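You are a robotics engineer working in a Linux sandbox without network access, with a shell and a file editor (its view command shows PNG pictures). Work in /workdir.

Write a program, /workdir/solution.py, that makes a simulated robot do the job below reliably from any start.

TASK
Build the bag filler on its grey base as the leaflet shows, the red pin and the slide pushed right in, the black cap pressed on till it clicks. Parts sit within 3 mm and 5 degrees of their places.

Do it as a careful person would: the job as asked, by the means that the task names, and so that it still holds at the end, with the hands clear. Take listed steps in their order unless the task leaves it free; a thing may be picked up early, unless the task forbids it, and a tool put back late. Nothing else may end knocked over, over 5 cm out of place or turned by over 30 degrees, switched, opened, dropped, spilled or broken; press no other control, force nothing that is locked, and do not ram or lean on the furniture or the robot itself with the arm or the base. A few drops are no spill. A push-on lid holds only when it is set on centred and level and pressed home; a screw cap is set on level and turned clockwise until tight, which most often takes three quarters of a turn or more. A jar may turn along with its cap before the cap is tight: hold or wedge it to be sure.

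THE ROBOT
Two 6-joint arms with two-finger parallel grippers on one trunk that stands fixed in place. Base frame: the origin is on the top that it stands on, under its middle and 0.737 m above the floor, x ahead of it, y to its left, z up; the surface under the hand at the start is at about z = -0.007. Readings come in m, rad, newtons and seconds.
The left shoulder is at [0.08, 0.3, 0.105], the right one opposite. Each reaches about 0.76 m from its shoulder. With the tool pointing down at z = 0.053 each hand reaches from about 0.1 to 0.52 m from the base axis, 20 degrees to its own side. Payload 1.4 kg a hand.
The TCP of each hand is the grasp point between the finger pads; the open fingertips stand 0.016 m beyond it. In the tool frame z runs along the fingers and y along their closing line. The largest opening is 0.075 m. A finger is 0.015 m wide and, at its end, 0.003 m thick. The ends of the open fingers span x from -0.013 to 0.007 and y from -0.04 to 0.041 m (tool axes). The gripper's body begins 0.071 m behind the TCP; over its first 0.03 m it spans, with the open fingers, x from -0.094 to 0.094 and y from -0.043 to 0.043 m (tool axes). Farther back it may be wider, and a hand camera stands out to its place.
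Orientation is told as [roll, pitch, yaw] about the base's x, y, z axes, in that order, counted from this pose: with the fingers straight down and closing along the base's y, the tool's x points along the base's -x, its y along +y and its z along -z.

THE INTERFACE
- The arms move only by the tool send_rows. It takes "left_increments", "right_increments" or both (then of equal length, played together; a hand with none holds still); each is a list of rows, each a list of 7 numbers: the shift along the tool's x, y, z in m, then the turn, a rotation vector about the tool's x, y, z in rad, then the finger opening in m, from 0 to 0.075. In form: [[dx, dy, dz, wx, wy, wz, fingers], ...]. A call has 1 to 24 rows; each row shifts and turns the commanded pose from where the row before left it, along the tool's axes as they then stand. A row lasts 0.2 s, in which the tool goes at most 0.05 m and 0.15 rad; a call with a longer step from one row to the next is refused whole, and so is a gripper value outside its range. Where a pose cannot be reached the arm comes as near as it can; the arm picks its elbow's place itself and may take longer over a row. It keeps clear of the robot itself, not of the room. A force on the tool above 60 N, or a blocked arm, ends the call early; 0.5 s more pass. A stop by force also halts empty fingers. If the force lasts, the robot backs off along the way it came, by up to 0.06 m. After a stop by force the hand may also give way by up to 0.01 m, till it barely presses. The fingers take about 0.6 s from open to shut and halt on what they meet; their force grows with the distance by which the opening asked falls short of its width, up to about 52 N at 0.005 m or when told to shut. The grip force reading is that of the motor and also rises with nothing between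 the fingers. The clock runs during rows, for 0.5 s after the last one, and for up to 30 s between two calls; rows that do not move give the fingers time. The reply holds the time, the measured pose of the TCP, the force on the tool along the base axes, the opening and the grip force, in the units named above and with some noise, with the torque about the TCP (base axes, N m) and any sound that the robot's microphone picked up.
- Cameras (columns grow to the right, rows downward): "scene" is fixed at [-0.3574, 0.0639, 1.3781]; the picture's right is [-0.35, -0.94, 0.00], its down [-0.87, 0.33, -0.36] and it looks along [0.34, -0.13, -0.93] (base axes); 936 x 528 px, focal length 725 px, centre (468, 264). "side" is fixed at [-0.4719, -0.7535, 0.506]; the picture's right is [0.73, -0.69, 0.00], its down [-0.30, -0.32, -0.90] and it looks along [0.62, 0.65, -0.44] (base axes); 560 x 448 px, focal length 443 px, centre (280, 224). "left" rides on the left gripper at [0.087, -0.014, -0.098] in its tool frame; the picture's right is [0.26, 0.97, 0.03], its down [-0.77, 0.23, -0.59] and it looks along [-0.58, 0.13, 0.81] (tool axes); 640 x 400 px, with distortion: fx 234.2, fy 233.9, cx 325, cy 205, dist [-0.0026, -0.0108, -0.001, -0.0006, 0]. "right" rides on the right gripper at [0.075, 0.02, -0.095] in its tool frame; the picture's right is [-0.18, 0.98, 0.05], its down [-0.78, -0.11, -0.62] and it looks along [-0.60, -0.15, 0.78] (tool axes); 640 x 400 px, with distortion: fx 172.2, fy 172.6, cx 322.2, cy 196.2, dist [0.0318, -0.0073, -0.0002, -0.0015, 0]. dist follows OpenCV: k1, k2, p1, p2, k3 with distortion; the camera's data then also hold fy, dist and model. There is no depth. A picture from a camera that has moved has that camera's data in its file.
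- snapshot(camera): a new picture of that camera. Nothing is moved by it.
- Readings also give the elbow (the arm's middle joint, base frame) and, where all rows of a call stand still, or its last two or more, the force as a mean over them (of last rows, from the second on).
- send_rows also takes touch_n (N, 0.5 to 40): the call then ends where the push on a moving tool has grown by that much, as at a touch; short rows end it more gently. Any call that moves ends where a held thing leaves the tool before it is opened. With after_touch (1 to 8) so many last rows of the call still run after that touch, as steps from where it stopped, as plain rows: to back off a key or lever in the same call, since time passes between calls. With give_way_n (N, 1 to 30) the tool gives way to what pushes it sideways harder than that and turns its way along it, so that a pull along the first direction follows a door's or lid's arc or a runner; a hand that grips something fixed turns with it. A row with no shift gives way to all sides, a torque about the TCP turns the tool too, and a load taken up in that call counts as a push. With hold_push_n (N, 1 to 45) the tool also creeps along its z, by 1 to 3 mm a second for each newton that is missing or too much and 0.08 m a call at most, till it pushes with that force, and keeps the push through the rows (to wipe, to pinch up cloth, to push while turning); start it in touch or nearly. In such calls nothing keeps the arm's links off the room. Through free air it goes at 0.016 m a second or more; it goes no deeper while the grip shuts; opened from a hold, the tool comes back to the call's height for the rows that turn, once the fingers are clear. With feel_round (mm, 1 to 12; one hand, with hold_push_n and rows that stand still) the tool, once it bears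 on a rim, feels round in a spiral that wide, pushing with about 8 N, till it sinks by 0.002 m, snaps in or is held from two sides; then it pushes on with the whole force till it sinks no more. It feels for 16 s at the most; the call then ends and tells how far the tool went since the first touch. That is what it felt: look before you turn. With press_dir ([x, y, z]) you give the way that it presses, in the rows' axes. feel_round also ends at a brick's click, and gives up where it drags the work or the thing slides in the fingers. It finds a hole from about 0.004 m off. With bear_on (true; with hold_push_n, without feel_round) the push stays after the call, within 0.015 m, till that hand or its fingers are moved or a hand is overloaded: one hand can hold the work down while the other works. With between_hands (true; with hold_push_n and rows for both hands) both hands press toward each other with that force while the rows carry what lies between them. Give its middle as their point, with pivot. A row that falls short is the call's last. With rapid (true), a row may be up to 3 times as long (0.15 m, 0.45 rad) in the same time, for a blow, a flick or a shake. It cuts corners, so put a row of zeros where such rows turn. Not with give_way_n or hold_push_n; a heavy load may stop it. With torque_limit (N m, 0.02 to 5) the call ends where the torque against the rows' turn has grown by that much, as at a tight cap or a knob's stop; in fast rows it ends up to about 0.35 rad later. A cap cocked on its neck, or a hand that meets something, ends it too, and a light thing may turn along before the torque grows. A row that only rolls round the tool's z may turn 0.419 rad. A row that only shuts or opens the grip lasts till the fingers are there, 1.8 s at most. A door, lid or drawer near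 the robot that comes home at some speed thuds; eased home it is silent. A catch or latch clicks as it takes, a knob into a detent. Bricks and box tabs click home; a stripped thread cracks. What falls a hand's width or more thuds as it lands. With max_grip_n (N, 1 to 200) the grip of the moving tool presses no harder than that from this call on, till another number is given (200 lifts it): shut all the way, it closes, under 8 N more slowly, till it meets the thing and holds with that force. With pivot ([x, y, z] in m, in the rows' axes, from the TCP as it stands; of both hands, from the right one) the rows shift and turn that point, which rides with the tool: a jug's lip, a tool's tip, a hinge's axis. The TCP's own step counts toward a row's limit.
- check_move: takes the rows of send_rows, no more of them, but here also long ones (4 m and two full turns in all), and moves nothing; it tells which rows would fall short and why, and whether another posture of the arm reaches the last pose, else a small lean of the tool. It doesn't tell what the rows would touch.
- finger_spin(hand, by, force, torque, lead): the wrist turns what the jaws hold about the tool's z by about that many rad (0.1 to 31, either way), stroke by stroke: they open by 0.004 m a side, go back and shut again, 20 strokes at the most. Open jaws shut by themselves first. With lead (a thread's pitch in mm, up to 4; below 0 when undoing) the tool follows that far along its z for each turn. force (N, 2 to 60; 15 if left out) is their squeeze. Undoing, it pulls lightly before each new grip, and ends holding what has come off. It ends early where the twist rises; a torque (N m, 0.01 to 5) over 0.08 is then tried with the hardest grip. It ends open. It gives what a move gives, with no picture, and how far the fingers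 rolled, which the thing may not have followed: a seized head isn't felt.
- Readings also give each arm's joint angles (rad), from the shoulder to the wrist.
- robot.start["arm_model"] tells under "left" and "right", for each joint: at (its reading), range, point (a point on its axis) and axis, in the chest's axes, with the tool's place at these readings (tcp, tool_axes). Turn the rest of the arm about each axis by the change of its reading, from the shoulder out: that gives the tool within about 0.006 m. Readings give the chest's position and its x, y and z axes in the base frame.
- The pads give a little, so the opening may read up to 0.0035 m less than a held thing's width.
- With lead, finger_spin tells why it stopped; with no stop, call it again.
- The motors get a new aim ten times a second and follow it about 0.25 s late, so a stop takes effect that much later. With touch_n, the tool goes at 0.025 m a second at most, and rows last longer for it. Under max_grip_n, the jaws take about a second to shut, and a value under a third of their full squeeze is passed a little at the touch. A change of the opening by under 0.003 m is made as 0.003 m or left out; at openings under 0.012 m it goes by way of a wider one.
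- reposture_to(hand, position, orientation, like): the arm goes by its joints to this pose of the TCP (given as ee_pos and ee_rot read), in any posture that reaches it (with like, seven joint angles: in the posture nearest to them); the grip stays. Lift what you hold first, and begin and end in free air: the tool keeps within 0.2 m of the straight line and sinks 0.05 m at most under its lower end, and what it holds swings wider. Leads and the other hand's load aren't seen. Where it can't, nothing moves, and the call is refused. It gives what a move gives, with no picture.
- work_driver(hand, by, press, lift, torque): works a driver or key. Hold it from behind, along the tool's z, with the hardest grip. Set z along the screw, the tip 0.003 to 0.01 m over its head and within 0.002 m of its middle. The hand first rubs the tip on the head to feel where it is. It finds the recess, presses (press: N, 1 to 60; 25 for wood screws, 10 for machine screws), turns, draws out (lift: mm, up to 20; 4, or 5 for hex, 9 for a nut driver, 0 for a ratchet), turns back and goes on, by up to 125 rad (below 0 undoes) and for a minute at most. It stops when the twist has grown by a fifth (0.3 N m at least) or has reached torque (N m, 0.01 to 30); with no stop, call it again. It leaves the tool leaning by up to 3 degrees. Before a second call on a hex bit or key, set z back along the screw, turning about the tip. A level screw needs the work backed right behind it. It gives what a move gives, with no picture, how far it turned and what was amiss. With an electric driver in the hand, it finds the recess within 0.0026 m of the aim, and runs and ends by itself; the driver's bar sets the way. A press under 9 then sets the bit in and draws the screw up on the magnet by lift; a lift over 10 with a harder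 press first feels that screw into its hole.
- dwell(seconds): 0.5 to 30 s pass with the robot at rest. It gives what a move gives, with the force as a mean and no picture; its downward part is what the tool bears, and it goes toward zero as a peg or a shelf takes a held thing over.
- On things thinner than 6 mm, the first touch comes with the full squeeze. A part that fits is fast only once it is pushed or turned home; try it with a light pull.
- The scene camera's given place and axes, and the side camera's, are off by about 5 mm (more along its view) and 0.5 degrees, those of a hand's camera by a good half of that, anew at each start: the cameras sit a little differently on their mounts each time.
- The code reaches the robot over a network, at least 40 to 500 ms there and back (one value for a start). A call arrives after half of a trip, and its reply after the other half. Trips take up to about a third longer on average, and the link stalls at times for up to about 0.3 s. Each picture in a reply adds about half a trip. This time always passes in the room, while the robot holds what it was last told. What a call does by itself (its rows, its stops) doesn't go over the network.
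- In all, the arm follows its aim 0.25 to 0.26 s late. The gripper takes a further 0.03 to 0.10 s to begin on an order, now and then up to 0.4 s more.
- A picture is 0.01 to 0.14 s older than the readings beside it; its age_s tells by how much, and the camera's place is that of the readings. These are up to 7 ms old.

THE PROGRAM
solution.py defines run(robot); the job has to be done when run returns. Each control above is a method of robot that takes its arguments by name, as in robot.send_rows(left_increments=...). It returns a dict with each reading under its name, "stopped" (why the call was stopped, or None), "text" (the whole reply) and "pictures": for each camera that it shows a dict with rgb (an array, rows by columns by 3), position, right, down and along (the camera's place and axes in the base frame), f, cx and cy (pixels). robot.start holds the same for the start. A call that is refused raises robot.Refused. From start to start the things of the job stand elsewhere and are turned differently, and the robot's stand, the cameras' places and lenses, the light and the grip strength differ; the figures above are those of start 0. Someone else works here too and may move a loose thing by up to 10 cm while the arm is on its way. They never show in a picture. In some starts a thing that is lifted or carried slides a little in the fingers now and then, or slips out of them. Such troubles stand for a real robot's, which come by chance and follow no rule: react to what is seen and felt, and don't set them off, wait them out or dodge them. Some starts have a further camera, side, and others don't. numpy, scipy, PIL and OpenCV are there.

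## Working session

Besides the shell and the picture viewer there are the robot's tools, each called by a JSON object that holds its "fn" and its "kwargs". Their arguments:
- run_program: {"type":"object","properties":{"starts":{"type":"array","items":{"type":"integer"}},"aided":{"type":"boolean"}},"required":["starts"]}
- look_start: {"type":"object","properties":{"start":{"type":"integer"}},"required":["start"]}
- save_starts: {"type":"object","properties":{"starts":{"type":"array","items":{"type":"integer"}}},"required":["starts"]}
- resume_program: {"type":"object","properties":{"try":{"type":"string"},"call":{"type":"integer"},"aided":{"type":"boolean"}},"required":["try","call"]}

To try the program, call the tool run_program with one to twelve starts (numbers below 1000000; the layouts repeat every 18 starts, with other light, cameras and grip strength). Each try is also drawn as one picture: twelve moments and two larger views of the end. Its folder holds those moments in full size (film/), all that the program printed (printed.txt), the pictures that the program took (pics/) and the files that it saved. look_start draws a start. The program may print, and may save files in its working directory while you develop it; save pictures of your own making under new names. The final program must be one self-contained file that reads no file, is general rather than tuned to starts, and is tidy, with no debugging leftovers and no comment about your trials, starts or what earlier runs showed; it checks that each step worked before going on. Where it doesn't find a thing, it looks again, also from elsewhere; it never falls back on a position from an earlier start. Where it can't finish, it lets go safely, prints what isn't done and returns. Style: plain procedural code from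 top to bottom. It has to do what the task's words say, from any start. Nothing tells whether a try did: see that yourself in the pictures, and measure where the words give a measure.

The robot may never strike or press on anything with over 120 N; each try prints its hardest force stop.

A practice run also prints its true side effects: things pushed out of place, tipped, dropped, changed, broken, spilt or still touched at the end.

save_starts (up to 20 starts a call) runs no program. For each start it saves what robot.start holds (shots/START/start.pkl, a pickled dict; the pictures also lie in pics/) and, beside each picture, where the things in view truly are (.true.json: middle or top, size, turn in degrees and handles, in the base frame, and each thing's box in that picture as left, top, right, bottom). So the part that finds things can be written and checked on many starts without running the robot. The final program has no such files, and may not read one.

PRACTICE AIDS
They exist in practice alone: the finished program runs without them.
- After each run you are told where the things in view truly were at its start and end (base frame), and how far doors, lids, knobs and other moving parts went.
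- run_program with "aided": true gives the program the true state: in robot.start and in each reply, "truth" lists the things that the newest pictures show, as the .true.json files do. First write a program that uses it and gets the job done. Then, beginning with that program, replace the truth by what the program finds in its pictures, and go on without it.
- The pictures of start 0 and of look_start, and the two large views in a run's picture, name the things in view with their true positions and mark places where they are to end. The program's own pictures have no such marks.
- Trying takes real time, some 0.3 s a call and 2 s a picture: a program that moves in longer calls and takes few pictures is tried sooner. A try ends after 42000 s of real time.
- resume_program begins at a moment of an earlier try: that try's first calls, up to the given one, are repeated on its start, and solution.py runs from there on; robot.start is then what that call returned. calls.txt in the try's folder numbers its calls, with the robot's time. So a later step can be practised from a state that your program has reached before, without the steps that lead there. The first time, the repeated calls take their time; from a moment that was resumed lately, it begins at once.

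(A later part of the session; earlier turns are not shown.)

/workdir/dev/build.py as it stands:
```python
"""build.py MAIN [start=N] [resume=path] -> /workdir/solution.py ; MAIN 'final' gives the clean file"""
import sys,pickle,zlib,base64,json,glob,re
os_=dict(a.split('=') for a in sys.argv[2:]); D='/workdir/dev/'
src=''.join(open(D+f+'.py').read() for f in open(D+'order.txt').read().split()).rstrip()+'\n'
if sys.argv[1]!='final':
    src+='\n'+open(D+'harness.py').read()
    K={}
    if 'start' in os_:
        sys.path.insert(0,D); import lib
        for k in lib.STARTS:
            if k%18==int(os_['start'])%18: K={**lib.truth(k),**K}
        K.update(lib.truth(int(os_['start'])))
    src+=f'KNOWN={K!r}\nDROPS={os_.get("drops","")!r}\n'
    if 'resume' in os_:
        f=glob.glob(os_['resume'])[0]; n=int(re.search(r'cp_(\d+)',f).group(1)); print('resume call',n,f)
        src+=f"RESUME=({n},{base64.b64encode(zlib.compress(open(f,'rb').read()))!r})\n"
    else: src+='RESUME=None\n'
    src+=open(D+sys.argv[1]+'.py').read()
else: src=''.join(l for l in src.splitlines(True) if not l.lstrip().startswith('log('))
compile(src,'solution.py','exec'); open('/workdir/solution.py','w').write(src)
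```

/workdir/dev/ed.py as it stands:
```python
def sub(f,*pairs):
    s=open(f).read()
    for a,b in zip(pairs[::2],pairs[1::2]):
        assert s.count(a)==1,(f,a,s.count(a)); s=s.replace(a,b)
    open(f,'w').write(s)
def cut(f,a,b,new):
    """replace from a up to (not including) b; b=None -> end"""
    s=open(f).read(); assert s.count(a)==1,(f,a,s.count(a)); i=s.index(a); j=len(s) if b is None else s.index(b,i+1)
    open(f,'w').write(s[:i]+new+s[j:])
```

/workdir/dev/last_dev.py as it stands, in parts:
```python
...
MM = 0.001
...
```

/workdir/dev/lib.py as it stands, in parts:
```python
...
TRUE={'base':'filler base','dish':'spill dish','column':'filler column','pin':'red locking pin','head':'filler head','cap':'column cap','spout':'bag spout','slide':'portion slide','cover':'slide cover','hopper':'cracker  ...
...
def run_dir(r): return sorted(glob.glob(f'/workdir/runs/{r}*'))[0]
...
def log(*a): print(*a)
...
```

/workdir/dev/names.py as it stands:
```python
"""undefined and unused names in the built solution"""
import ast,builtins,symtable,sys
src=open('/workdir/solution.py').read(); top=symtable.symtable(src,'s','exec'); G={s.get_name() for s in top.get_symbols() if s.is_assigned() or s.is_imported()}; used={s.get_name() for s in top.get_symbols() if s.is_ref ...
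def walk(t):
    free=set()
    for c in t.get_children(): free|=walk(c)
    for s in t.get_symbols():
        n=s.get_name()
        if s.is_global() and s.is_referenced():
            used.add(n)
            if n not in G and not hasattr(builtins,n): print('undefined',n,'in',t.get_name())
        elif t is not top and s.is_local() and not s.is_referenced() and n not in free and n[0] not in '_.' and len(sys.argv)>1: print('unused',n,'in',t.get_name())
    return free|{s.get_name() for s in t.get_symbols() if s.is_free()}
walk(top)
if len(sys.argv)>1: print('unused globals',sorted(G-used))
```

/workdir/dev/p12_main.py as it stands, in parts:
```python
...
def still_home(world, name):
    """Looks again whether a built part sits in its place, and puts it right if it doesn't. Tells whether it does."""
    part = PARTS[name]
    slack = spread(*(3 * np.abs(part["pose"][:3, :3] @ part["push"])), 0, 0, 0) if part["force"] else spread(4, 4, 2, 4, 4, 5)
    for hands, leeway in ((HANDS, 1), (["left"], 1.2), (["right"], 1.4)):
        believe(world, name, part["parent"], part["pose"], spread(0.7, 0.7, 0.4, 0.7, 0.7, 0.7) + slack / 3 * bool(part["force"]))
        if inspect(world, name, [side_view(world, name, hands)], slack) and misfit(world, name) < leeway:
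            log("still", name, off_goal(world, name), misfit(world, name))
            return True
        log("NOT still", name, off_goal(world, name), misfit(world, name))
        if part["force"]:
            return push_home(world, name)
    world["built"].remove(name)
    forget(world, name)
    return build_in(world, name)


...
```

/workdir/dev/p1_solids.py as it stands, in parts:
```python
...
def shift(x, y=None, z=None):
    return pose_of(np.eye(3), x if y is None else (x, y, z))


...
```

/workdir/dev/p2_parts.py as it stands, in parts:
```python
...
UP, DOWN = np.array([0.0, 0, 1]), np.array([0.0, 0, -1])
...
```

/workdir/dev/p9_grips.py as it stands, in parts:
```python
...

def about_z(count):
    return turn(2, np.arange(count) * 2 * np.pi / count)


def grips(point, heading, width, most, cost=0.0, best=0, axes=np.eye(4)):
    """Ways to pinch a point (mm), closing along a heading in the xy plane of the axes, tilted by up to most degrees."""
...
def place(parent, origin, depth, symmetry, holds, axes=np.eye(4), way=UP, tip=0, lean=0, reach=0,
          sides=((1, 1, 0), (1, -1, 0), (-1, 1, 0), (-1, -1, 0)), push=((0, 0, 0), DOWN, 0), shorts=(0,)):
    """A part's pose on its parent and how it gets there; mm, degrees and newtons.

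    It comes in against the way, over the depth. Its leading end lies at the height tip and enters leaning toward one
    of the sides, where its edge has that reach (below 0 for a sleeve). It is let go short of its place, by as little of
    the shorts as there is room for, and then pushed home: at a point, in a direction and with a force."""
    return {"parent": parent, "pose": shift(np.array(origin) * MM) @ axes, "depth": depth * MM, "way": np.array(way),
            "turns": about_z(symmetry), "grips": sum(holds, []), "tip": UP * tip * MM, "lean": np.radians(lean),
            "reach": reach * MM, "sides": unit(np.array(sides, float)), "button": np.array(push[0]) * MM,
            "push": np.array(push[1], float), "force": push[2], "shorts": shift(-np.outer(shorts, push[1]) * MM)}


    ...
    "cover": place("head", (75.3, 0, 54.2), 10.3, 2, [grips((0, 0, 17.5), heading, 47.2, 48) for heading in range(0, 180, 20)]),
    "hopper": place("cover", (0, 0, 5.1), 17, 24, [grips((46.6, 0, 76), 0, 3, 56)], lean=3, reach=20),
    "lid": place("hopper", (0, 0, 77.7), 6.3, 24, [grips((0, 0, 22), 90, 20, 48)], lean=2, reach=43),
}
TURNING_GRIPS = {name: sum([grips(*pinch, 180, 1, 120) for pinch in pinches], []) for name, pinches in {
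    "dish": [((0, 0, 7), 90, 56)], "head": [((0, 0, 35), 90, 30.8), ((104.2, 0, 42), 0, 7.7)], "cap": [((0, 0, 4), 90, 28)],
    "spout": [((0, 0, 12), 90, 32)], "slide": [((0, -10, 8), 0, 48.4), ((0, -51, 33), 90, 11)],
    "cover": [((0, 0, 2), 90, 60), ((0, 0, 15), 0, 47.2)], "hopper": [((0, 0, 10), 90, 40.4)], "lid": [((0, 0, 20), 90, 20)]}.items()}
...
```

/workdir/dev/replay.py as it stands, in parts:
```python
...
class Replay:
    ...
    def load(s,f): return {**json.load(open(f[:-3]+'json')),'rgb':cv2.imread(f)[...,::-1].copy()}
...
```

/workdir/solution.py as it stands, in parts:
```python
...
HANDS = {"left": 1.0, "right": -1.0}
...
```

```bash
cd /workdir/dev; python3 - <<'E'
from ed import sub
sub('p9_grips.py',
'''push=((0, 0, 0), DOWN, 0), shorts=(0,)):''','''push=((0, 0, 0), DOWN, 0), shorts=(0,), uphill=0):''',
'''    the shorts as there is room for, and then pushed home: at a point, in a direction and with a force."""
''','''    the shorts as there is room for, and then pushed home: at a point, in a direction and with a force. The head's weight
    makes the work lean, so a part with much play is aimed a little uphill."""
    aims = np.outer(shorts, np.negative(push[1])) + uphill * UPHILL
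''',
'''"shorts": shift(-np.outer(shorts, push[1]) * MM)}''','''"shorts": shift(aims * MM)}''',
'''def about_z(count):''','''UPHILL = np.array([-0.96, 0.27, 0])


def about_z(count):''',
'''lean=3, reach=20),''','''lean=3, reach=20, uphill=0.7),''',
'''lean=2, reach=43),''','''lean=2, reach=43, uphill=1.1),''',
'''TURNING_GRIPS = {name: sum([grips(*pinch, 180, 1, 120) for pinch in pinches], []) for name, pinches in {
''','''TURNING_GRIPS = {name: sum([grips(*pinch, 180, 1, 120) for pinch in pinches], []) for name, pinches in {
    "column": [((0, 0, z), heading, 20) for z in (35, 80) for heading in (0, 90)],
''')
E
python3 build.py m6 resume='../runs/051_start406/cp_0097_column.pkl'; python3 names.py
```

```text
resume call 97 ../runs/051_start406/cp_0097_column.pkl
undefined lead in state
```

{"fn": "resume_program", "kwargs": {"try": "051_start406", "call": 97, "aided": true}}

```text
start 406: the program ran to its end; ended at 1392 s after 573 calls; force stops 0; side effects: none; picture: runs/052_start406/film.png
truly, at the start (base frame, m): filler base middle [0.32, 0.288, 0.026], turned -96.0 degrees; spill dish middle [0.456, 0.297, 0.006], turned -88.0 degrees; filler column middle [0.49, 0.605, 0.088], turned 106.0 degrees; red locking pin middle [0.287, 0.628, 0.02], turned -106.0 degrees; filler head middle [0.386, 0.476, 0.036], turned 71.0 degrees; bag spout middle [0.133, 0.199, 0.023], turned 104.0 degrees; portion slide middle [0.134, 0.062, 0.017], turned 9.0 degrees; slide cover middle [0.327, 0.028, 0.007], turned 51.0 degrees; cracker hopper middle [0.43, -0.094, 0.038], turned -71.0 degrees; hopper lid middle [0.443, 0.06, 0.01], turned -174.0 degrees; column cap middle [0.136, 0.474, 0.003], turned 160.0 degrees; black arm grip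 middle [0.502, -0.252, 0.004], turned -65.0 degrees; brass terminal nut middle [0.265, -0.303, 0.002], turned -104.0 degrees; heating element middle [0.375, -0.442, 0.018], turned -99.0 degrees; jaw cover middle [0.267, -0.254, 0.001], turned -1.0 degrees; element board middle [0.375, -0.442, 0.008], turned -99.0 degrees
truly, at the end (base frame, m): filler base middle [0.32, 0.288, 0.026], turned -96.0 degrees; spill dish middle [0.276, 0.272, 0.02], turned 83.0 degrees; filler column middle [0.36, 0.338, 0.092], turned 84.0 degrees; red locking pin middle [0.355, 0.339, 0.029], turned -93.0 degrees; filler head middle [0.327, 0.295, 0.124], turned -96.0 degrees; bag spout middle [0.275, 0.273, 0.093], turned 128.0 degrees; portion slide middle [0.358, 0.262, 0.145], turned -96.0 degrees; slide cover middle [0.351, 0.264, 0.157], turned 84.0 degrees; cracker hopper middle [0.352, 0.263, 0.194], turned -29.0 degrees; hopper lid middle [0.353, 0.262, 0.243], turned -151.0 degrees; column cap middle [0.36, 0.338, 0.175], turned 65.0 degrees
the column has slipped out of the fingers
the column has slipped out of the fingers
the head has slipped out of the fingers
the bag filler is built
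```

```bash
cd /workdir/dev; export OMP_NUM_THREADS=1 OPENBLAS_NUM_THREADS=1; python3 judge.py '052*'; grep -n "checkpoint\| cost \|slipped\|still\|stopped\|set down\|find " ../runs/052_start406/log.txt | cut -c1-170; cat > t.py <<'E'
from lib import *
last=None
for k,name,kw,rep in pickle.load(open(run_dir('052')+'/log.pkl','rb')):
    if rep.get('truth') and name=='snapshot':
        for t in (rep['truth']['things'] if isinstance(rep['truth'],dict) else rep['truth']):
            if t['name']==TRUE['dish']:
                s=(t['centre'],t['tilt'],t['yaw'])
                if s!=last: print(k,s)
                last=s
E
python3 t.py
```

```text
052_start406 571 calls OK dis2.5 col1.2 pin0.9 hea1.0 cap2.0 spo2.0 sli0.7 cov1.2 hop1.9 lid1.6
1:[99] == checkpoint column 140s
8:[104] column left cost 2.2 spots 0 [84.8 -0.0 109.1] [0.0 -0.6 -0.8] [1.0 0.0 0.0]
11:[115]     send_rows {} stopped in row 6 (left hand): the held thing left the tool; the commanded pose is now the measured one
12:[115] the column has slipped out of the fingers
14:[120]  find column 1.66 3s [482.4 674.7 1.6]
20:[124] column left cost 12.8 spots 1 [29.0 -0.0 -8.6] [0.0 -0.8 0.6] [1.0 0.0 0.0]
24:[136] set down
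33:[154] column right cost 3.8 spots 1 [-84.8 0.0 109.1] [-0.0 0.6 -0.8] [1.0 0.0 0.0]
37:[166] set down
38:[167]     send_rows {} stopped in row 7 (right hand): the held thing left the tool; the commanded pose is now the measured one
39:[167] the column has slipped out of the fingers
41:[172]  find column 1.36 4s [296.7 128.8 3.6]
47:[176] column right cost 3.9 spots 1 [-84.8 0.0 109.1] [-0.0 0.6 -0.8] [1.0 0.0 0.0]
51:[186] set down
60:[203] column left cost 0.2 spots 0 [53.7 -0.0 128.6] [-0.0 0.4 -0.9] [-1.0 -0.0 0.0]
82:[238] == checkpoint pin 453s
86:[242] pin left cost 3.1 spots 0 [4.6 0.0 4.1] [-0.0 0.8 0.6] [-1.0 -0.0 -0.0]
118:[288] NOT still dish [1.2 -5.8 2.8 -6.2 -1.1 -3.5] 1.8195873655667454
122:[291] still dish [0.2 -2.7 2.1 -3.8 -1.2 -2.2] 1.1222112780745777
123:[291] == checkpoint head 571s
127:[294] head left cost 4.7 spots 1 [27.0 -46.5 53.0] [0.0 -0.0 -1.0] [1.0 0.0 0.0]
131:[306] set down
137:[321] head left cost 1.2 spots 0 [-6.4 46.5 60.1] [-0.0 0.4 -0.9] [-1.0 -0.0 0.0]
141:[334]     send_rows {} stopped in row 5 (left hand): the held thing left the tool; the commanded pose is now the measured one
142:[334] the head has slipped out of the fingers
144:[339]  find head 1.17 3s [213.6 187.3 -14.6]
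147:[341] head left cost 1.0 spots 0 [-6.4 46.5 60.1] [-0.0 0.4 -0.9] [-1.0 -0.0 0.0]
180:[386] == checkpoint cap 765s
183:[390] cap left cost 1.3 spots 0 [4.9 0.0 19.0] [0.4 0.0 -0.9] [0.0 1.0 0.0]
219:[440] == checkpoint spout 873s
222:[443] spout left cost 0.9 spots 0 [12.7 0.0 52.2] [0.3 0.0 -1.0] [0.0 1.0 0.0]
243:[473] == checkpoint slide 941s
246:[476] slide left cost 5.3 spots 1 [0.0 51.0 41.0] [0.0 0.0 -1.0] [0.0 1.0 0.0]
250:[487]  find slide 0.00 36s [134.4 56.1 -5006.1]
252:[490]  find slide 1.10 4s [194.9 63.3 -6.1]
255:[492] slide left cost 5.3 spots 1 [0.0 -51.0 41.0] [0.0 0.0 -1.0] [0.0 -1.0 0.0]
259:[502] set down
265:[516] slide left cost 1.8 spots 0 [-33.2 -0.0 58.9] [-0.0 0.4 -0.9] [-1.0 -0.0 0.0]
295:[561] == checkpoint cover 1181s
298:[564] cover left cost 1.1 spots 0 [7.1 0.0 24.0] [-0.1 -0.4 -0.9] [0.9 -0.3 0.0]
317:[593] == checkpoint hopper 1246s
320:[596] hopper left cost 2.1 spots 0 [40.3 -46.6 72.5] [0.0 -0.5 -0.8] [1.0 0.0 0.0]
341:[628] == checkpoint lid 1329s
344:[631] lid left cost 2.0 spots 0 [14.1 0.0 24.9] [0.6 0.0 -0.8] [0.0 1.0 0.0]
368:[666] still pin [-0.9 -1.0 -0.6 0.1 0.0 -1.2] 0.6380769772148489
372:[668] still slide [0.1 0.2 0.2 0.4 0.9 -0.5] 0.2759542385061522
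373:[670] == checkpoint end 1432s
100 ([0.276, 0.274, 0.018], 0, 84.0)
271 ([0.276, 0.273, 0.02], 4, 83.0)
369 ([0.276, 0.272, 0.02], 4, 83.0)
```

```bash
cd /workdir/dev; sed -n 86,122p ../runs/052_start406/log.txt | cut -c1-190; grep -h "still dish" ../runs/04[89]*/log.txt ../runs/051*/log.txt | cut -c1-80
```

```text
[242] pin left cost 3.1 spots 0 [4.6 0.0 4.1] [-0.0 0.8 0.6] [-1.0 -0.0 -0.0]
[247]  see l247 pin 73 69 moved [0.2 0.1 -0.2 0.8 3.1 0.0] err [0.6 3.1 -1.9] yaw 0.7 tilt 89.1/90
[249]  see l249 pin 73 73 moved [0.1 -0.0 -0.1 0.2 0.4 0.1] err [0.7 3.1 -2.3] yaw 0.8 tilt 89.6/90
[253]  see l253 pin 70 71 60 36 moved [1.7 0.0 -0.0 0.3 1.0 -0.8] err [2.4 2.4 -2.5] yaw -0.2 tilt 90.8/90
[255]  see l255 pin 75 71 75 54 moved [1.9 0.3 0.3 0.1 0.2 -0.6] err [6.2 0.8 -0.3] yaw -7.1 tilt 83.5/98
[259]  see l259 base++ 67 67 67 moved [0.2 -0.3 0.0 -0.0 -0.0 -0.1] err [1.8 3.4 -1.6] yaw 0.7 tilt 0.1/0
[259]  viewpoints inf [2.5]
[261]  see r261 base++ 82 82 74 moved [0.2 0.0 -0.0 0.0 -0.0 -0.1] err [1.9 3.4 -1.7] yaw 0.7 tilt 0.1/0
[261]  see r261,l259 pin 72/74 73/60 74/59 72/37 moved [-2.0 0.1 0.3 0.1 -1.5 -1.2] err [2.1 2.8 -2.0] yaw -2.8 tilt 88.9/91
[263]  hover [0.1 -43.0 -0.2 0.1 0.1 -0.2]
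[264]  touch [0.3 -35.9 -0.8 0.5 -0.0 0.2]
[266]  see l266 base++ 59 62 60 moved [-0.2 -0.2 0.1 -0.0 0.1 0.0] err [2.1 3.4 -1.6] yaw 0.7 tilt 0.1/0
[266]  push  [1.3 -6.0 0.4 0.9 -0.1 -0.0] [-1.4, 0.6, 0.4]
[267]  relax [1.7 -5.6 0.4 0.8 0.0 -0.3]
[271]  clings? [39.4 38.5] 72.0821443955241
[273]  see l272 base++ 57 55 56 moved [-0.2 -0.4 -0.0 0.0 -0.0 -0.3] err [1.9 2.9 -1.6] yaw 0.4 tilt 0.1/0
[273]  see r273 base++ 75 74 75 moved [0.3 0.3 -0.1 0.0 0.0 0.1] err [2.2 3.3 -1.7] yaw 0.5 tilt 0.1/0
[273]  see l272,r273 pin 74/68 73/68 74/67 moved [-1.3 -0.5 -2.3 -0.4 -2.5 1.0] err [3.3 2.6 -1.7] yaw -4.7 tilt 86.9/94
[273] let go True [1.7 -7.5 -2.0 3.1 -0.1 0.8] 4.732560014154973
[273] let go True [1.7 -7.5 -2.0 3.1 -0.1 0.8] 4.732560014154973
[278]  see l278 base++ 69 67 67 moved [-0.0 0.7 -0.2 -0.0 -0.0 -0.2] err [2.1 4.0 -1.8] yaw 0.3 tilt 0.1/0
[278]  see l278 pin 70 moved [0.1 0.0 -0.1 -0.0 0.1 0.0] err [3.4 3.3 -1.9] yaw -4.7 tilt 87.0/94
[280]  press left 0.8661460165852475 [-0.5 -0.2 0.9] [-12.4 -0.5 -1.7 0.1 -0.2 0.1]
[281]     0 [-2.3 -2.9 -1.1 -0.4 0.4 -0.1] [-0.3, 1.7, -0.4]
[282]     3.0 [-1.7 -2.8 -0.3 -0.5 0.3 -0.1] [-3.0, 1.5, -0.9]
[284]  viewpoints 6.0 [2.2 1.5]
[286]  see r286 base++ 72 72 73 moved [0.3 0.4 -0.0 0.0 0.0 0.5] err [2.5 4.4 -1.9] yaw 0.8 tilt 0.1/0
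[286]  see r286 pin 71 71 70 moved [-0.3 -0.3 -1.4 -0.1 -1.5 -1.8] err [2.6 4.4 -2.0] yaw -3.9 tilt 88.5/93
[286] pressed [0.4 -0.3 -1.4 1.5 0.0 -1.7] 0.5804761842148108
[286]  viewpoints 6.0 [1.9 1.0]
[288]  see r288 base+++ 67 71 70 moved [-0.5 -0.6 -0.0 -0.0 0.0 0.1] err [1.9 3.9 -1.9] yaw 0.9 tilt 0.1/0
[288]  see r288 dish 56 74 72 moved [-5.4 -0.1 2.6 0.2 5.9 -3.7] err [-2.5 2.1 -1.5] yaw -1.6 tilt 6.4/4
[288] NOT still dish [1.2 -5.8 2.8 -6.2 -1.1 -3.5] 1.8195873655667454
[288]  viewpoints 6.0 [3.3]
[291]  see l291 base+++ 74 74 72 moved [-0.1 0.8 0.0 0.0 0.0 -0.4] err [1.9 4.7 -1.9] yaw 0.5 tilt 0.1/0
[291]  see l291 dish 79 83 85 moved [-1.8 -0.1 2.2 -1.2 1.7 -1.0] err [0.1 4.0 -2.1] yaw -0.6 tilt 4.0/4
[291] still dish [0.2 -2.7 2.1 -3.8 -1.2 -2.2] 1.1222112780745777
[264] still dish [0.4 0.8 0.2 -0.5 0.3 -0.2] 0.3292114122331474
[206] still dish [0.6 0.3 0.4 0.6 0.4 -0.1] 0.26106929237177445
[169] NOT still dish [-3.3 0.6 2.1 0.5 0.9 0.3] 1.2167698644541904
[171] NOT still dish [5.4 -1.1 3.3 -2.4 -1.5 1.2] 1.9838553645259691
[173] still dish [-1.4 -0.2 1.0 0.3 1.1 -0.0] 0.500569975307179
[166] still dish [-0.3 -1.0 -0.7 -0.1 -0.7 -0.3] 0.36311953319478585
[370] still dish [2.0 -0.2 -0.1 0.5 -0.7 0.1] 0.7122684567871369
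[199] still dish [0.8 -1.1 0.7 0.2 0.1 0.4] 0.4210693007368176
[203] still dish [0.2 -0.8 0.7 -0.2 0.2 -0.8] 0.3507668293901084
[228] still dish [0.3 0.0 -0.5 1.0 -0.1 0.6] 0.3054046813753798
[214] still dish [-0.8 1.1 0.6 0.1 -0.3 -0.3] 0.4312604041580818
[169] still dish [0.1 -0.4 -0.3 0.3 1.3 -1.5] 0.49501948586197964
[192] still dish [-0.1 -2.2 -0.6 -1.8 0.8 0.9] 0.7251642653876714
[232] still dish [-0.1 0.3 0.1 0.7 0.4 0.4] 0.2215956220679627
[204] still dish [1.2 -0.3 1.3 0.6 -0.1 0.7] 0.6730694988677761
[208] still dish [0.6 -0.4 0.2 -0.6 0.4 0.4] 0.2688504185841605
[163] still dish [1.0 0.6 1.2 0.5 0.3 -0.7] 0.5852102237354929
[227] still dish [1.4 -1.7 -1.3 -0.1 -0.0 -0.0] 0.6539429838407339
[224] still dish [0.6 -0.9 -0.1 -0.5 -0.9 -0.3] 0.31553695444634394
[305] still dish [-1.3 -0.3 0.9 -0.4 2.0 0.5] 0.5354931168141585
[330] still dish [-0.6 -0.1 0.4 2.4 0.4 1.1] 0.6745679607864358
[343] still dish [-0.1 -0.3 0.1 -0.0 0.5 0.4] 0.1605985647441665
[195] NOT still dish [0.7 -2.7 2.6 -1.2 0.3 0.1] 1.2744831978357443
[197] still dish [0.5 -0.8 0.1 0.3 1.3 -0.5] 0.3583103810363366
[220] still dish [0.7 -0.3 0.5 0.5 0.3 0.0] 0.27939304511731083
[238] still dish [-0.4 -0.4 -0.5 -0.3 -0.7 -0.2] 0.2695471708748657
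[208] still dish [-0.4 0.8 -0.2 2.5 0.2 0.4] 0.6428687869530239
[163] still dish [-1.2 -1.0 -0.5 -0.4 0.2 -0.5] 0.43955370664684723
[304] still dish [-0.1 -1.0 -0.2 -0.2 0.4 -0.1] 0.37281144163703245
```

```bash
cd /workdir/dev; python3 - <<'E'
from ed import sub
sub('p12_main.py','''    for hands, leeway in ((HANDS, 1), (["left"], 1.2), (["right"], 1.4)):
''','''    leeway = 1.0 if part["force"] else 0.85
    for hands in (HANDS, ["left"], ["right"]):
''')
E
sed -n '/^def still_home/,/^def build(/p' p12_main.py; grep -n "uphill\|UPHILL" p9_grips.py | cut -c1-150; python3 build.py final; python3 names.py; mkdir -p bak17; cp p*.py bak17/; cp ../solution.py bak17/final.py; md5sum ../solution.py
```

```text
def still_home(world, name):
    """Looks again whether a built part sits in its place, and puts it right if it doesn't. Tells whether it does."""
    part = PARTS[name]
    slack = spread(*(3 * np.abs(part["pose"][:3, :3] @ part["push"])), 0, 0, 0) if part["force"] else spread(4, 4, 2, 4, 4, 5)
    leeway = 1.0 if part["force"] else 0.85
    for hands in (HANDS, ["left"], ["right"]):
        believe(world, name, part["parent"], part["pose"], spread(0.7, 0.7, 0.4, 0.7, 0.7, 0.7) + slack / 3 * bool(part["force"]))
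        if inspect(world, name, [side_view(world, name, hands)], slack) and misfit(world, name) < leeway:
            log("still", name, off_goal(world, name), misfit(world, name))
            return True
        log("NOT still", name, off_goal(world, name), misfit(world, name))
        if part["force"]:
            return push_home(world, name)
    world["built"].remove(name)
    forget(world, name)
    return build_in(world, name)


def build(world):
3:UPHILL = np.array([-0.96, 0.27, 0])
20:          sides=((1, 1, 0), (1, -1, 0), (-1, 1, 0), (-1, -1, 0)), push=((0, 0, 0), DOWN, 0), shorts=(0,), uphill=0):
26:    makes the work lean, so a part with much play is aimed a little uphill."""
27:    aims = np.outer(shorts, np.negative(push[1])) + uphill * UPHILL
55:    "hopper": place("cover", (0, 0, 5.1), 17, 24, [grips((46.6, 0, 76), 0, 3, 56)], lean=3, reach=20, uphill=0.7),
56:    "lid": place("hopper", (0, 0, 77.7), 6.3, 24, [grips((0, 0, 22), 90, 20, 48)], lean=2, reach=43, uphill=1.1),
70945c2c2431e0cbd3a1207b7d10f69e  ../solution.py
```

{"fn": "run_program", "kwargs": {"starts": [418,419,420,421,422,423,424,425,426]}}

```text
start 418: the program ran to its end; ended at 1233 s after 535 calls; force stops 0; side effects: none; picture: runs/053_start418/film.png
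truly, at the start (base frame, m): filler base middle [0.343, 0.332, 0.023], turned -95.0 degrees; spill dish middle [0.158, 0.262, 0.003], turned -97.0 degrees; filler column middle [0.338, 0.743, 0.077], turned -55.0 degrees; red locking pin middle [0.286, 0.655, 0.017], turned -91.0 degrees; filler head middle [0.427, 0.531, 0.033], turned 44.0 degrees; bag spout middle [0.176, 0.396, 0.02], turned -47.0 degrees; portion slide middle [0.309, 0.11, 0.014], turned 142.0 degrees; slide cover middle [0.488, 0.355, 0.004], turned 81.0 degrees; cracker hopper middle [0.488, 0.011, 0.035], turned -134.0 degrees; hopper lid middle [0.454, 0.126, 0.007], turned 113.0 degrees; column cap middle [0.083, 0.604, 0.0], turned -71.0 degrees; brass terminal nut middle [0.335, -0.242, -0.001], turned -136.0 degrees; heating element middle [0.426, -0.397, 0.015], turned -74.0 degrees; element board middle [0.426, -0.397, 0.005], turned -74.0 degrees; jaw cover middle [0.365, -0.172, -0.002], turned -8.0 degrees; brass terminal nut middle [0.241, -0.298, -0.001], turned -81.0 degrees
truly, at the end (base frame, m): filler base middle [0.343, 0.332, 0.023], turned -95.0 degrees; spill dish middle [0.3, 0.314, 0.015], turned -94.0 degrees; filler column middle [0.382, 0.383, 0.089], turned -95.0 degrees; red locking pin middle [0.376, 0.384, 0.026], turned -97.0 degrees; filler head middle [0.35, 0.339, 0.121], turned -95.0 degrees; bag spout middle [0.299, 0.315, 0.089], turned -126.0 degrees; portion slide middle [0.382, 0.307, 0.142], turned -95.0 degrees; slide cover middle [0.376, 0.306, 0.154], turned 85.0 degrees; cracker hopper middle [0.376, 0.304, 0.19], turned -95.0 degrees; hopper lid middle [0.376, 0.304, 0.239], turned 139.0 degrees; column cap middle [0.382, 0.382, 0.172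], turned -167.0 degrees
the bag filler is built

start 419: the program ran to its end; ended at 1171 s after 483 calls; force stops 0; side effects: none; picture: runs/053_start419/film.png
truly, at the start (base frame, m): filler base middle [0.258, -0.026, 0.024], turned 82.0 degrees; spill dish middle [0.408, -0.134, 0.004], turned -85.0 degrees; filler column middle [0.564, 0.217, 0.078], turned 73.0 degrees; red locking pin middle [0.282, 0.289, 0.018], turned -96.0 degrees; filler head middle [0.365, 0.205, 0.034], turned -105.0 degrees; bag spout middle [0.056, -0.105, 0.021], turned 149.0 degrees; portion slide middle [0.216, -0.406, 0.015], turned -178.0 degrees; slide cover middle [0.214, -0.194, 0.005], turned 38.0 degrees; cracker hopper middle [0.429, -0.407, 0.036], turned -154.0 degrees; hopper lid middle [0.385, -0.265, 0.008], turned 29.0 degrees; column cap middle [0.115, 0.15, 0.001], turned -169.0 degrees; filler parts board middle [0.373, 0.21, 0.009], turned -96.0 degrees; insulating bar middle [0.25, -0.508, 0.0], turned -7.0 degrees; black arm grip middle [0.47, -0.55, 0.002], turned -101.0 degrees; filler leaflet middle [0.611, -0.075, 0.126], turned -96.0 degrees; jaw cover middle [0.213, -0.553, -0.001], turned -9.0 degrees
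truly, at the end (base frame, m): filler base middle [0.258, -0.026, 0.024], turned 82.0 degrees; spill dish middle [0.303, -0.011, 0.016], turned -98.0 degrees; filler column middle [0.216, -0.075, 0.09], turned 82.0 degrees; red locking pin middle [0.221, -0.076, 0.027], turned 79.0 degrees; filler head middle [0.25, -0.032, 0.122], turned 82.0 degrees; bag spout middle [0.303, -0.012, 0.09], turned -115.0 degrees; portion slide middle [0.22, 0.002, 0.143], turned 82.0 degrees; slide cover middle [0.227, 0.0, 0.155], turned 82.0 degrees; cracker hopper middle [0.227, 0.0, 0.192], turned -75.0 degrees; hopper lid middle [0.228, 0.002, 0.241], turned 96.0 degrees; column cap middle [0.216, -0.074, 0.173], turned -177.0 degrees
the bag filler is built

start 420: the program ran to its end; ended at 1050 s after 500 calls; force stops 0; side effects: none; picture: runs/053_start420/film.png
truly, at the start (base frame, m): filler base middle [0.329, 0.116, 0.026], turned -88.0 degrees; spill dish middle [0.206, -0.021, 0.006], turned -177.0 degrees; filler column middle [0.376, 0.248, 0.08], turned 68.0 degrees; red locking pin middle [0.26, 0.443, 0.02], turned -88.0 degrees; filler head middle [0.497, 0.569, 0.024], turned 155.0 degrees; bag spout middle [0.161, 0.247, 0.023], turned 12.0 degrees; portion slide middle [0.372, -0.158, 0.017], turned -14.0 degrees; slide cover middle [0.46, 0.143, 0.007], turned 94.0 degrees; cracker hopper middle [0.479, -0.223, 0.038], turned -15.0 degrees; hopper lid middle [0.441, -0.035, 0.01], turned -89.0 degrees; column cap middle [0.262, 0.277, 0.011], turned 136.0 degrees; insulating bar middle [0.311, -0.329, 0.002], turned -18.0 degrees; filler parts board middle [0.361, 0.375, 0.011], turned -88.0 degrees; jaw cover middle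 [0.303, -0.41, 0.001], turned -2.0 degrees; black arm grip middle [0.488, -0.456, 0.004], turned -81.0 degrees; filler leaflet middle [0.626, 0.114, 0.129], turned -92.0 degrees
truly, at the end (base frame, m): filler base middle [0.329, 0.116, 0.026], turned -88.0 degrees; spill dish middle [0.288, 0.094, 0.018], turned 92.0 degrees; filler column middle [0.362, 0.172, 0.092], turned 92.0 degrees; red locking pin middle [0.357, 0.172, 0.03], turned -89.0 degrees; filler head middle [0.336, 0.124, 0.125], turned -88.0 degrees; bag spout middle [0.289, 0.095, 0.093], turned 178.0 degrees; portion slide middle [0.372, 0.097, 0.145], turned -88.0 degrees; slide cover middle [0.365, 0.095, 0.157], turned -88.0 degrees; cracker hopper middle [0.366, 0.094, 0.194], turned 15.0 degrees; hopper lid middle [0.366, 0.093, 0.243], turned -132.0 degrees; column cap middle [0.363, 0.171, 0.175], turned 82.0 degrees
the bag filler is built

start 421: the program ran to its end; ended at 1025 s after 464 calls; force stops 0; side effects: none; picture: runs/053_start421/film.png
truly, at the start (base frame, m): filler base middle [0.29, 0.255, 0.029], turned -93.0 degrees; spill dish middle [0.453, 0.231, 0.009], turned -81.0 degrees; filler column middle [0.415, 0.33, 0.083], turned 42.0 degrees; red locking pin middle [0.19, 0.657, 0.023], turned -101.0 degrees; filler head middle [0.364, 0.606, 0.038], turned -8.0 degrees; bag spout middle [0.161, 0.183, 0.026], turned 15.0 degrees; portion slide middle [0.183, -0.08, 0.02], turned -148.0 degrees; slide cover middle [0.12, 0.059, 0.01], turned -25.0 degrees; cracker hopper middle [0.347, -0.118, 0.041], turned -96.0 degrees; hopper lid middle [0.338, 0.086, 0.013], turned -31.0 degrees; column cap middle [0.155, 0.494, 0.014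], turned -1.0 degrees; black arm grip middle [0.448, -0.224, 0.007], turned -63.0 degrees; brass terminal nut middle [0.295, -0.327, 0.005], turned -96.0 degrees; jaw cover middle [0.262, -0.267, 0.004], turned -6.0 degrees; insulating bar middle [0.275, -0.207, 0.005], turned -14.0 degrees; heating element middle [0.353, -0.472, 0.021], turned -113.0 degrees
truly, at the end (base frame, m): filler base middle [0.299, 0.258, 0.029], turned -96.0 degrees; spill dish middle [0.254, 0.242, 0.021], turned -96.0 degrees; filler column middle [0.34, 0.308, 0.095], turned 84.0 degrees; red locking pin middle [0.334, 0.309, 0.032], turned -99.0 degrees; filler head middle [0.307, 0.265, 0.128], turned -96.0 degrees; bag spout middle [0.255, 0.241, 0.096], turned 39.0 degrees; portion slide middle [0.338, 0.232, 0.148], turned -96.0 degrees; slide cover middle [0.332, 0.232, 0.16], turned 84.0 degrees; cracker hopper middle [0.332, 0.231, 0.197], turned -57.0 degrees; hopper lid middle [0.333, 0.229, 0.246], turned -22.0 degrees; column cap middle [0.339, 0.308, 0.178], turned -81.0 degrees
the bag filler is built

start 422: the program ran to its end; ended at 1020 s after 477 calls; force stops 0; side effects: none; picture: runs/053_start422/film.png
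truly, at the start (base frame, m): filler base middle [0.274, -0.122, 0.02], turned -107.0 degrees; spill dish middle [0.423, -0.228, 0.0], turned -105.0 degrees; filler column middle [0.45, -0.041, 0.074], turned 58.0 degrees; red locking pin middle [0.318, 0.24, 0.014], turned -110.0 degrees; filler head middle [0.35, 0.144, 0.03], turned -120.0 degrees; bag spout middle [0.083, -0.097, 0.017], turned 107.0 degrees; portion slide middle [0.123, -0.485, 0.011], turned -126.0 degrees; slide cover middle [0.192, -0.343, 0.001], turned -151.0 degrees; cracker hopper middle [0.336, -0.52, 0.032], turned 55.0 degrees; hopper lid middle [0.378, -0.378, 0.004], turned 156.0 degrees; column cap middle [0.149, 0.153, -0.003], turned -60.0 degrees; filler parts board middle [0.388, 0.141, 0.005], turned -110.0 degrees; filler leaflet middle [0.601, -0.193, 0.123], turned -98.0 degrees; insulating bar middle [0.208, -0.6, -0.004], turned -9.0 degrees; black arm grip middle [0.415, -0.687, -0.001], turned -53.0 degrees; jaw cover middle [0.171, -0.664, -0.004], turned 0.0 degrees
truly, at the end (base frame, m): filler base middle [0.274, -0.122, 0.02], turned -107.0 degrees; spill dish middle [0.229, -0.129, 0.012], turned -108.0 degrees; filler column middle [0.323, -0.08, 0.086], turned 73.0 degrees; red locking pin middle [0.318, -0.077, 0.024], turned -110.0 degrees; filler head middle [0.283, -0.116, 0.119], turned -107.0 degrees; bag spout middle [0.228, -0.129, 0.087], turned 15.0 degrees; portion slide middle [0.308, -0.154, 0.139], turned -107.0 degrees; slide cover middle [0.302, -0.153, 0.151], turned -107.0 degrees; cracker hopper middle [0.302, -0.153, 0.188], turned 126.0 degrees; hopper lid middle [0.302, -0.154, 0.237], turned -162.0 degrees; column cap middle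 [0.323, -0.081, 0.169], turned -62.0 degrees
the bag filler is built

start 423: the program ran to its end; ended at 1436 s after 595 calls; force stops 0; side effects: none; picture: runs/053_start423/film.png
truly, at the start (base frame, m): filler base middle [0.245, 0.31, 0.023], turned -91.0 degrees; spill dish middle [0.191, 0.123, 0.003], turned -74.0 degrees; filler column middle [0.312, 0.617, 0.085], turned -105.0 degrees; red locking pin middle [0.166, 0.627, 0.017], turned -95.0 degrees; filler head middle [0.289, 0.447, 0.033], turned 72.0 degrees; bag spout middle [0.075, 0.124, 0.02], turned 120.0 degrees; portion slide middle [0.174, 0.016, 0.014], turned -90.0 degrees; slide cover middle [0.381, 0.373, 0.004], turned -179.0 degrees; cracker hopper middle [0.405, -0.044, 0.035], turned -154.0 degrees; hopper lid middle [0.372, 0.16, 0.007], turned 68.0 degrees; column cap middle [0.068, 0.511, 0.0], turned -91.0 degrees; black arm grip middle [0.402, -0.205, 0.001], turned -91.0 degrees; filler leaflet middle [0.537, 0.387, 0.125], turned -88.0 degrees; heating element middle [0.387, -0.423, 0.015], turned -98.0 degrees; element board middle [0.387, -0.423, 0.005], turned -98.0 degrees; brass terminal nut middle [0.268, -0.265, -0.001], turned -134.0 degrees
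truly, at the end (base frame, m): filler base middle [0.203, 0.284, 0.023], turned -93.0 degrees; spill dish middle [0.16, 0.266, 0.015], turned -93.0 degrees; filler column middle [0.24, 0.336, 0.089], turned -93.0 degrees; red locking pin middle [0.235, 0.336, 0.026], turned -96.0 degrees; filler head middle [0.21, 0.291, 0.121], turned -93.0 degrees; bag spout middle [0.159, 0.266, 0.09], turned 177.0 degrees; portion slide middle [0.243, 0.26, 0.142], turned -93.0 degrees; slide cover middle [0.236, 0.261, 0.154], turned 87.0 degrees; cracker hopper middle [0.237, 0.261, 0.191], turned -128.0 degrees; hopper lid middle [0.237, 0.26, 0.24], turned 19.0 degrees; column cap middle [0.24, 0.335, 0.172], turned 176.0 degrees
the column has slipped out of the fingers
the bag filler is built

start 424: the program ran to its end; ended at 1013 s after 504 calls; force stops 0; side effects: none; picture: runs/053_start424/film.png
truly, at the start (base frame, m): filler base middle [0.32, 0.288, 0.026], turned -96.0 degrees; spill dish middle [0.456, 0.297, 0.006], turned -88.0 degrees; filler column middle [0.49, 0.605, 0.088], turned 106.0 degrees; red locking pin middle [0.287, 0.628, 0.02], turned -106.0 degrees; filler head middle [0.386, 0.476, 0.036], turned 71.0 degrees; bag spout middle [0.133, 0.199, 0.023], turned 104.0 degrees; portion slide middle [0.134, 0.062, 0.017], turned 9.0 degrees; slide cover middle [0.327, 0.028, 0.007], turned 51.0 degrees; cracker hopper middle [0.43, -0.094, 0.038], turned -71.0 degrees; hopper lid middle [0.443, 0.06, 0.01], turned -174.0 degrees; column cap middle [0.136, 0.474, 0.003], turned 160.0 degrees; black arm grip middle [0.502, -0.252, 0.004], turned -65.0 degrees; brass terminal nut middle [0.265, -0.303, 0.002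], turned -104.0 degrees; heating element middle [0.375, -0.442, 0.018], turned -99.0 degrees; jaw cover middle [0.267, -0.254, 0.001], turned -1.0 degrees; element board middle [0.375, -0.442, 0.008], turned -99.0 degrees
truly, at the end (base frame, m): filler base middle [0.32, 0.288, 0.026], turned -96.0 degrees; spill dish middle [0.275, 0.274, 0.018], turned -96.0 degrees; filler column middle [0.36, 0.339, 0.092], turned 84.0 degrees; filler head middle [0.327, 0.296, 0.125], turned -96.0 degrees; bag spout middle [0.276, 0.273, 0.093], turned 124.0 degrees; portion slide middle [0.358, 0.263, 0.145], turned -96.0 degrees; slide cover middle [0.351, 0.264, 0.157], turned 84.0 degrees; cracker hopper middle [0.351, 0.264, 0.194], turned -35.0 degrees; hopper lid middle [0.352, 0.263, 0.243], turned -151.0 degrees; column cap middle [0.36, 0.338, 0.175], turned 66.0 degrees
the bag filler is built

start 425: the program ran to its end; ended at 1067 s after 510 calls; force stops 0; side effects: none; picture: runs/053_start425/film.png
truly, at the start (base frame, m): filler base middle [0.291, -0.073, 0.022], turned 86.0 degrees; spill dish middle [0.445, -0.011, 0.002], turned -96.0 degrees; filler column middle [0.152, 0.106, 0.006], turned 83.0 degrees; red locking pin middle [0.236, 0.289, 0.016], turned -91.0 degrees; filler head middle [0.484, 0.419, 0.021], turned -109.0 degrees; bag spout middle [0.433, -0.311, 0.019], turned -109.0 degrees; portion slide middle [0.258, -0.374, 0.013], turned -98.0 degrees; slide cover middle [0.155, -0.203, 0.003], turned -107.0 degrees; cracker hopper middle [0.575, -0.302, 0.034], turned -92.0 degrees; hopper lid middle [0.44, -0.194, 0.006], turned -75.0 degrees; column cap middle [0.066, 0.167, -0.001], turned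 -154.0 degrees; filler parts board middle [0.334, 0.218, 0.007], turned -91.0 degrees; insulating bar middle [0.329, -0.51, -0.002], turned 2.0 degrees; black arm grip middle [0.539, -0.552, 0.001], turned -126.0 degrees; jaw cover middle [0.351, -0.592, -0.003], turned 13.0 degrees; filler leaflet middle [0.615, 0.023, 0.125], turned -90.0 degrees
truly, at the end (base frame, m): filler base middle [0.291, -0.073, 0.022], turned 86.0 degrees; spill dish middle [0.333, -0.057, 0.014], turned -95.0 degrees; filler column middle [0.251, -0.124, 0.088], turned -94.0 degrees; red locking pin middle [0.257, -0.125, 0.026], turned 74.0 degrees; filler head middle [0.283, -0.08, 0.121], turned 85.0 degrees; bag spout middle [0.334, -0.056, 0.089], turned -109.0 degrees; portion slide middle [0.251, -0.048, 0.141], turned 85.0 degrees; slide cover middle [0.256, -0.049, 0.153], turned -94.0 degrees; cracker hopper middle [0.257, -0.047, 0.19], turned -39.0 degrees; hopper lid middle [0.257, -0.045, 0.239], turned -34.0 degrees; column cap middle [0.251, -0.123, 0.171], turned 172.0 degrees
the bag filler is built

start 426: the program ran to its end; ended at 1145 s after 516 calls; force stops 0; side effects: none; picture: runs/053_start426/film.png
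truly, at the start (base frame, m): filler base middle [0.31, 0.108, 0.024], turned -83.0 degrees; spill dish middle [0.126, -0.007, 0.004], turned -95.0 degrees; filler column middle [0.436, 0.44, 0.086], turned 95.0 degrees; red locking pin middle [0.268, 0.435, 0.018], turned -91.0 degrees; filler head middle [0.325, 0.379, 0.034], turned -108.0 degrees; bag spout middle [0.321, -0.107, 0.021], turned 75.0 degrees; portion slide middle [0.14, -0.167, 0.015], turned -126.0 degrees; slide cover middle [0.456, 0.108, 0.005], turned 2.0 degrees; cracker hopper middle [0.529, -0.219, 0.036], turned 81.0 degrees; hopper lid middle [0.452, -0.089, 0.008], turned -100.0 degrees; column cap middle [0.176, 0.187, 0.001], turned 59.0 degrees; filler parts board middle [0.366, 0.364, 0.009], turned -91.0 degrees; insulating bar middle [0.297, -0.36, 0.0], turned -5.0 degrees; black arm grip middle [0.435, -0.467, 0.002], turned -36.0 degrees; jaw cover middle [0.255, -0.43, -0.001], turned -15.0 degrees; brass terminal nut middle [0.302, -0.501, 0.0], turned -116.0 degrees
truly, at the end (base frame, m): filler base middle [0.31, 0.108, 0.024], turned -83.0 degrees; spill dish middle [0.271, 0.084, 0.016], turned -83.0 degrees; filler column middle [0.339, 0.166, 0.09], turned 97.0 degrees; red locking pin middle [0.333, 0.165, 0.028], turned -87.0 degrees; filler head middle [0.316, 0.116, 0.123], turned -83.0 degrees; bag spout middle [0.271, 0.083, 0.091], turned 128.0 degrees; portion slide middle [0.354, 0.091, 0.143], turned -83.0 degrees; slide cover middle [0.347, 0.091, 0.155], turned -84.0 degrees; cracker hopper middle [0.347, 0.09, 0.192], turned 116.0 degrees; hopper lid middle [0.349, 0.089, 0.241], turned -138.0 degrees; column cap middle [0.339, 0.165, 0.173],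 turned 141.0 degrees
the cover has slipped out of the fingers
the bag filler is built
```

```bash
cd /workdir/runs; for s in 424 425; do ls 053_start$s/pics | grep png | tail -3 | tr '\n' ' '; echo; done; python3 - <<'E'
import cv2,glob,numpy as np
ims=[]
for s in (424,425):
    fs=sorted(glob.glob(f'/workdir/runs/053_start{s}/pics/*.png'))[-2:]
    row=[]
    for f in fs:
        im=cv2.imread(f); im=((im/255)**0.7*255).astype('u1'); im=cv2.resize(im,(800,500)); cv2.putText(im,f'{s} '+f.split('/')[-1],(4,18),0,0.6,(0,255,255),2); row.append(im)
    ims.append(np.hstack(row))
cv2.imwrite('/workdir/v/a.png',np.vstack(ims))
E
```

```text
537_right.png 539_right.png 541_right.png 
542_right.png 545_right.png 547_left.png 
```

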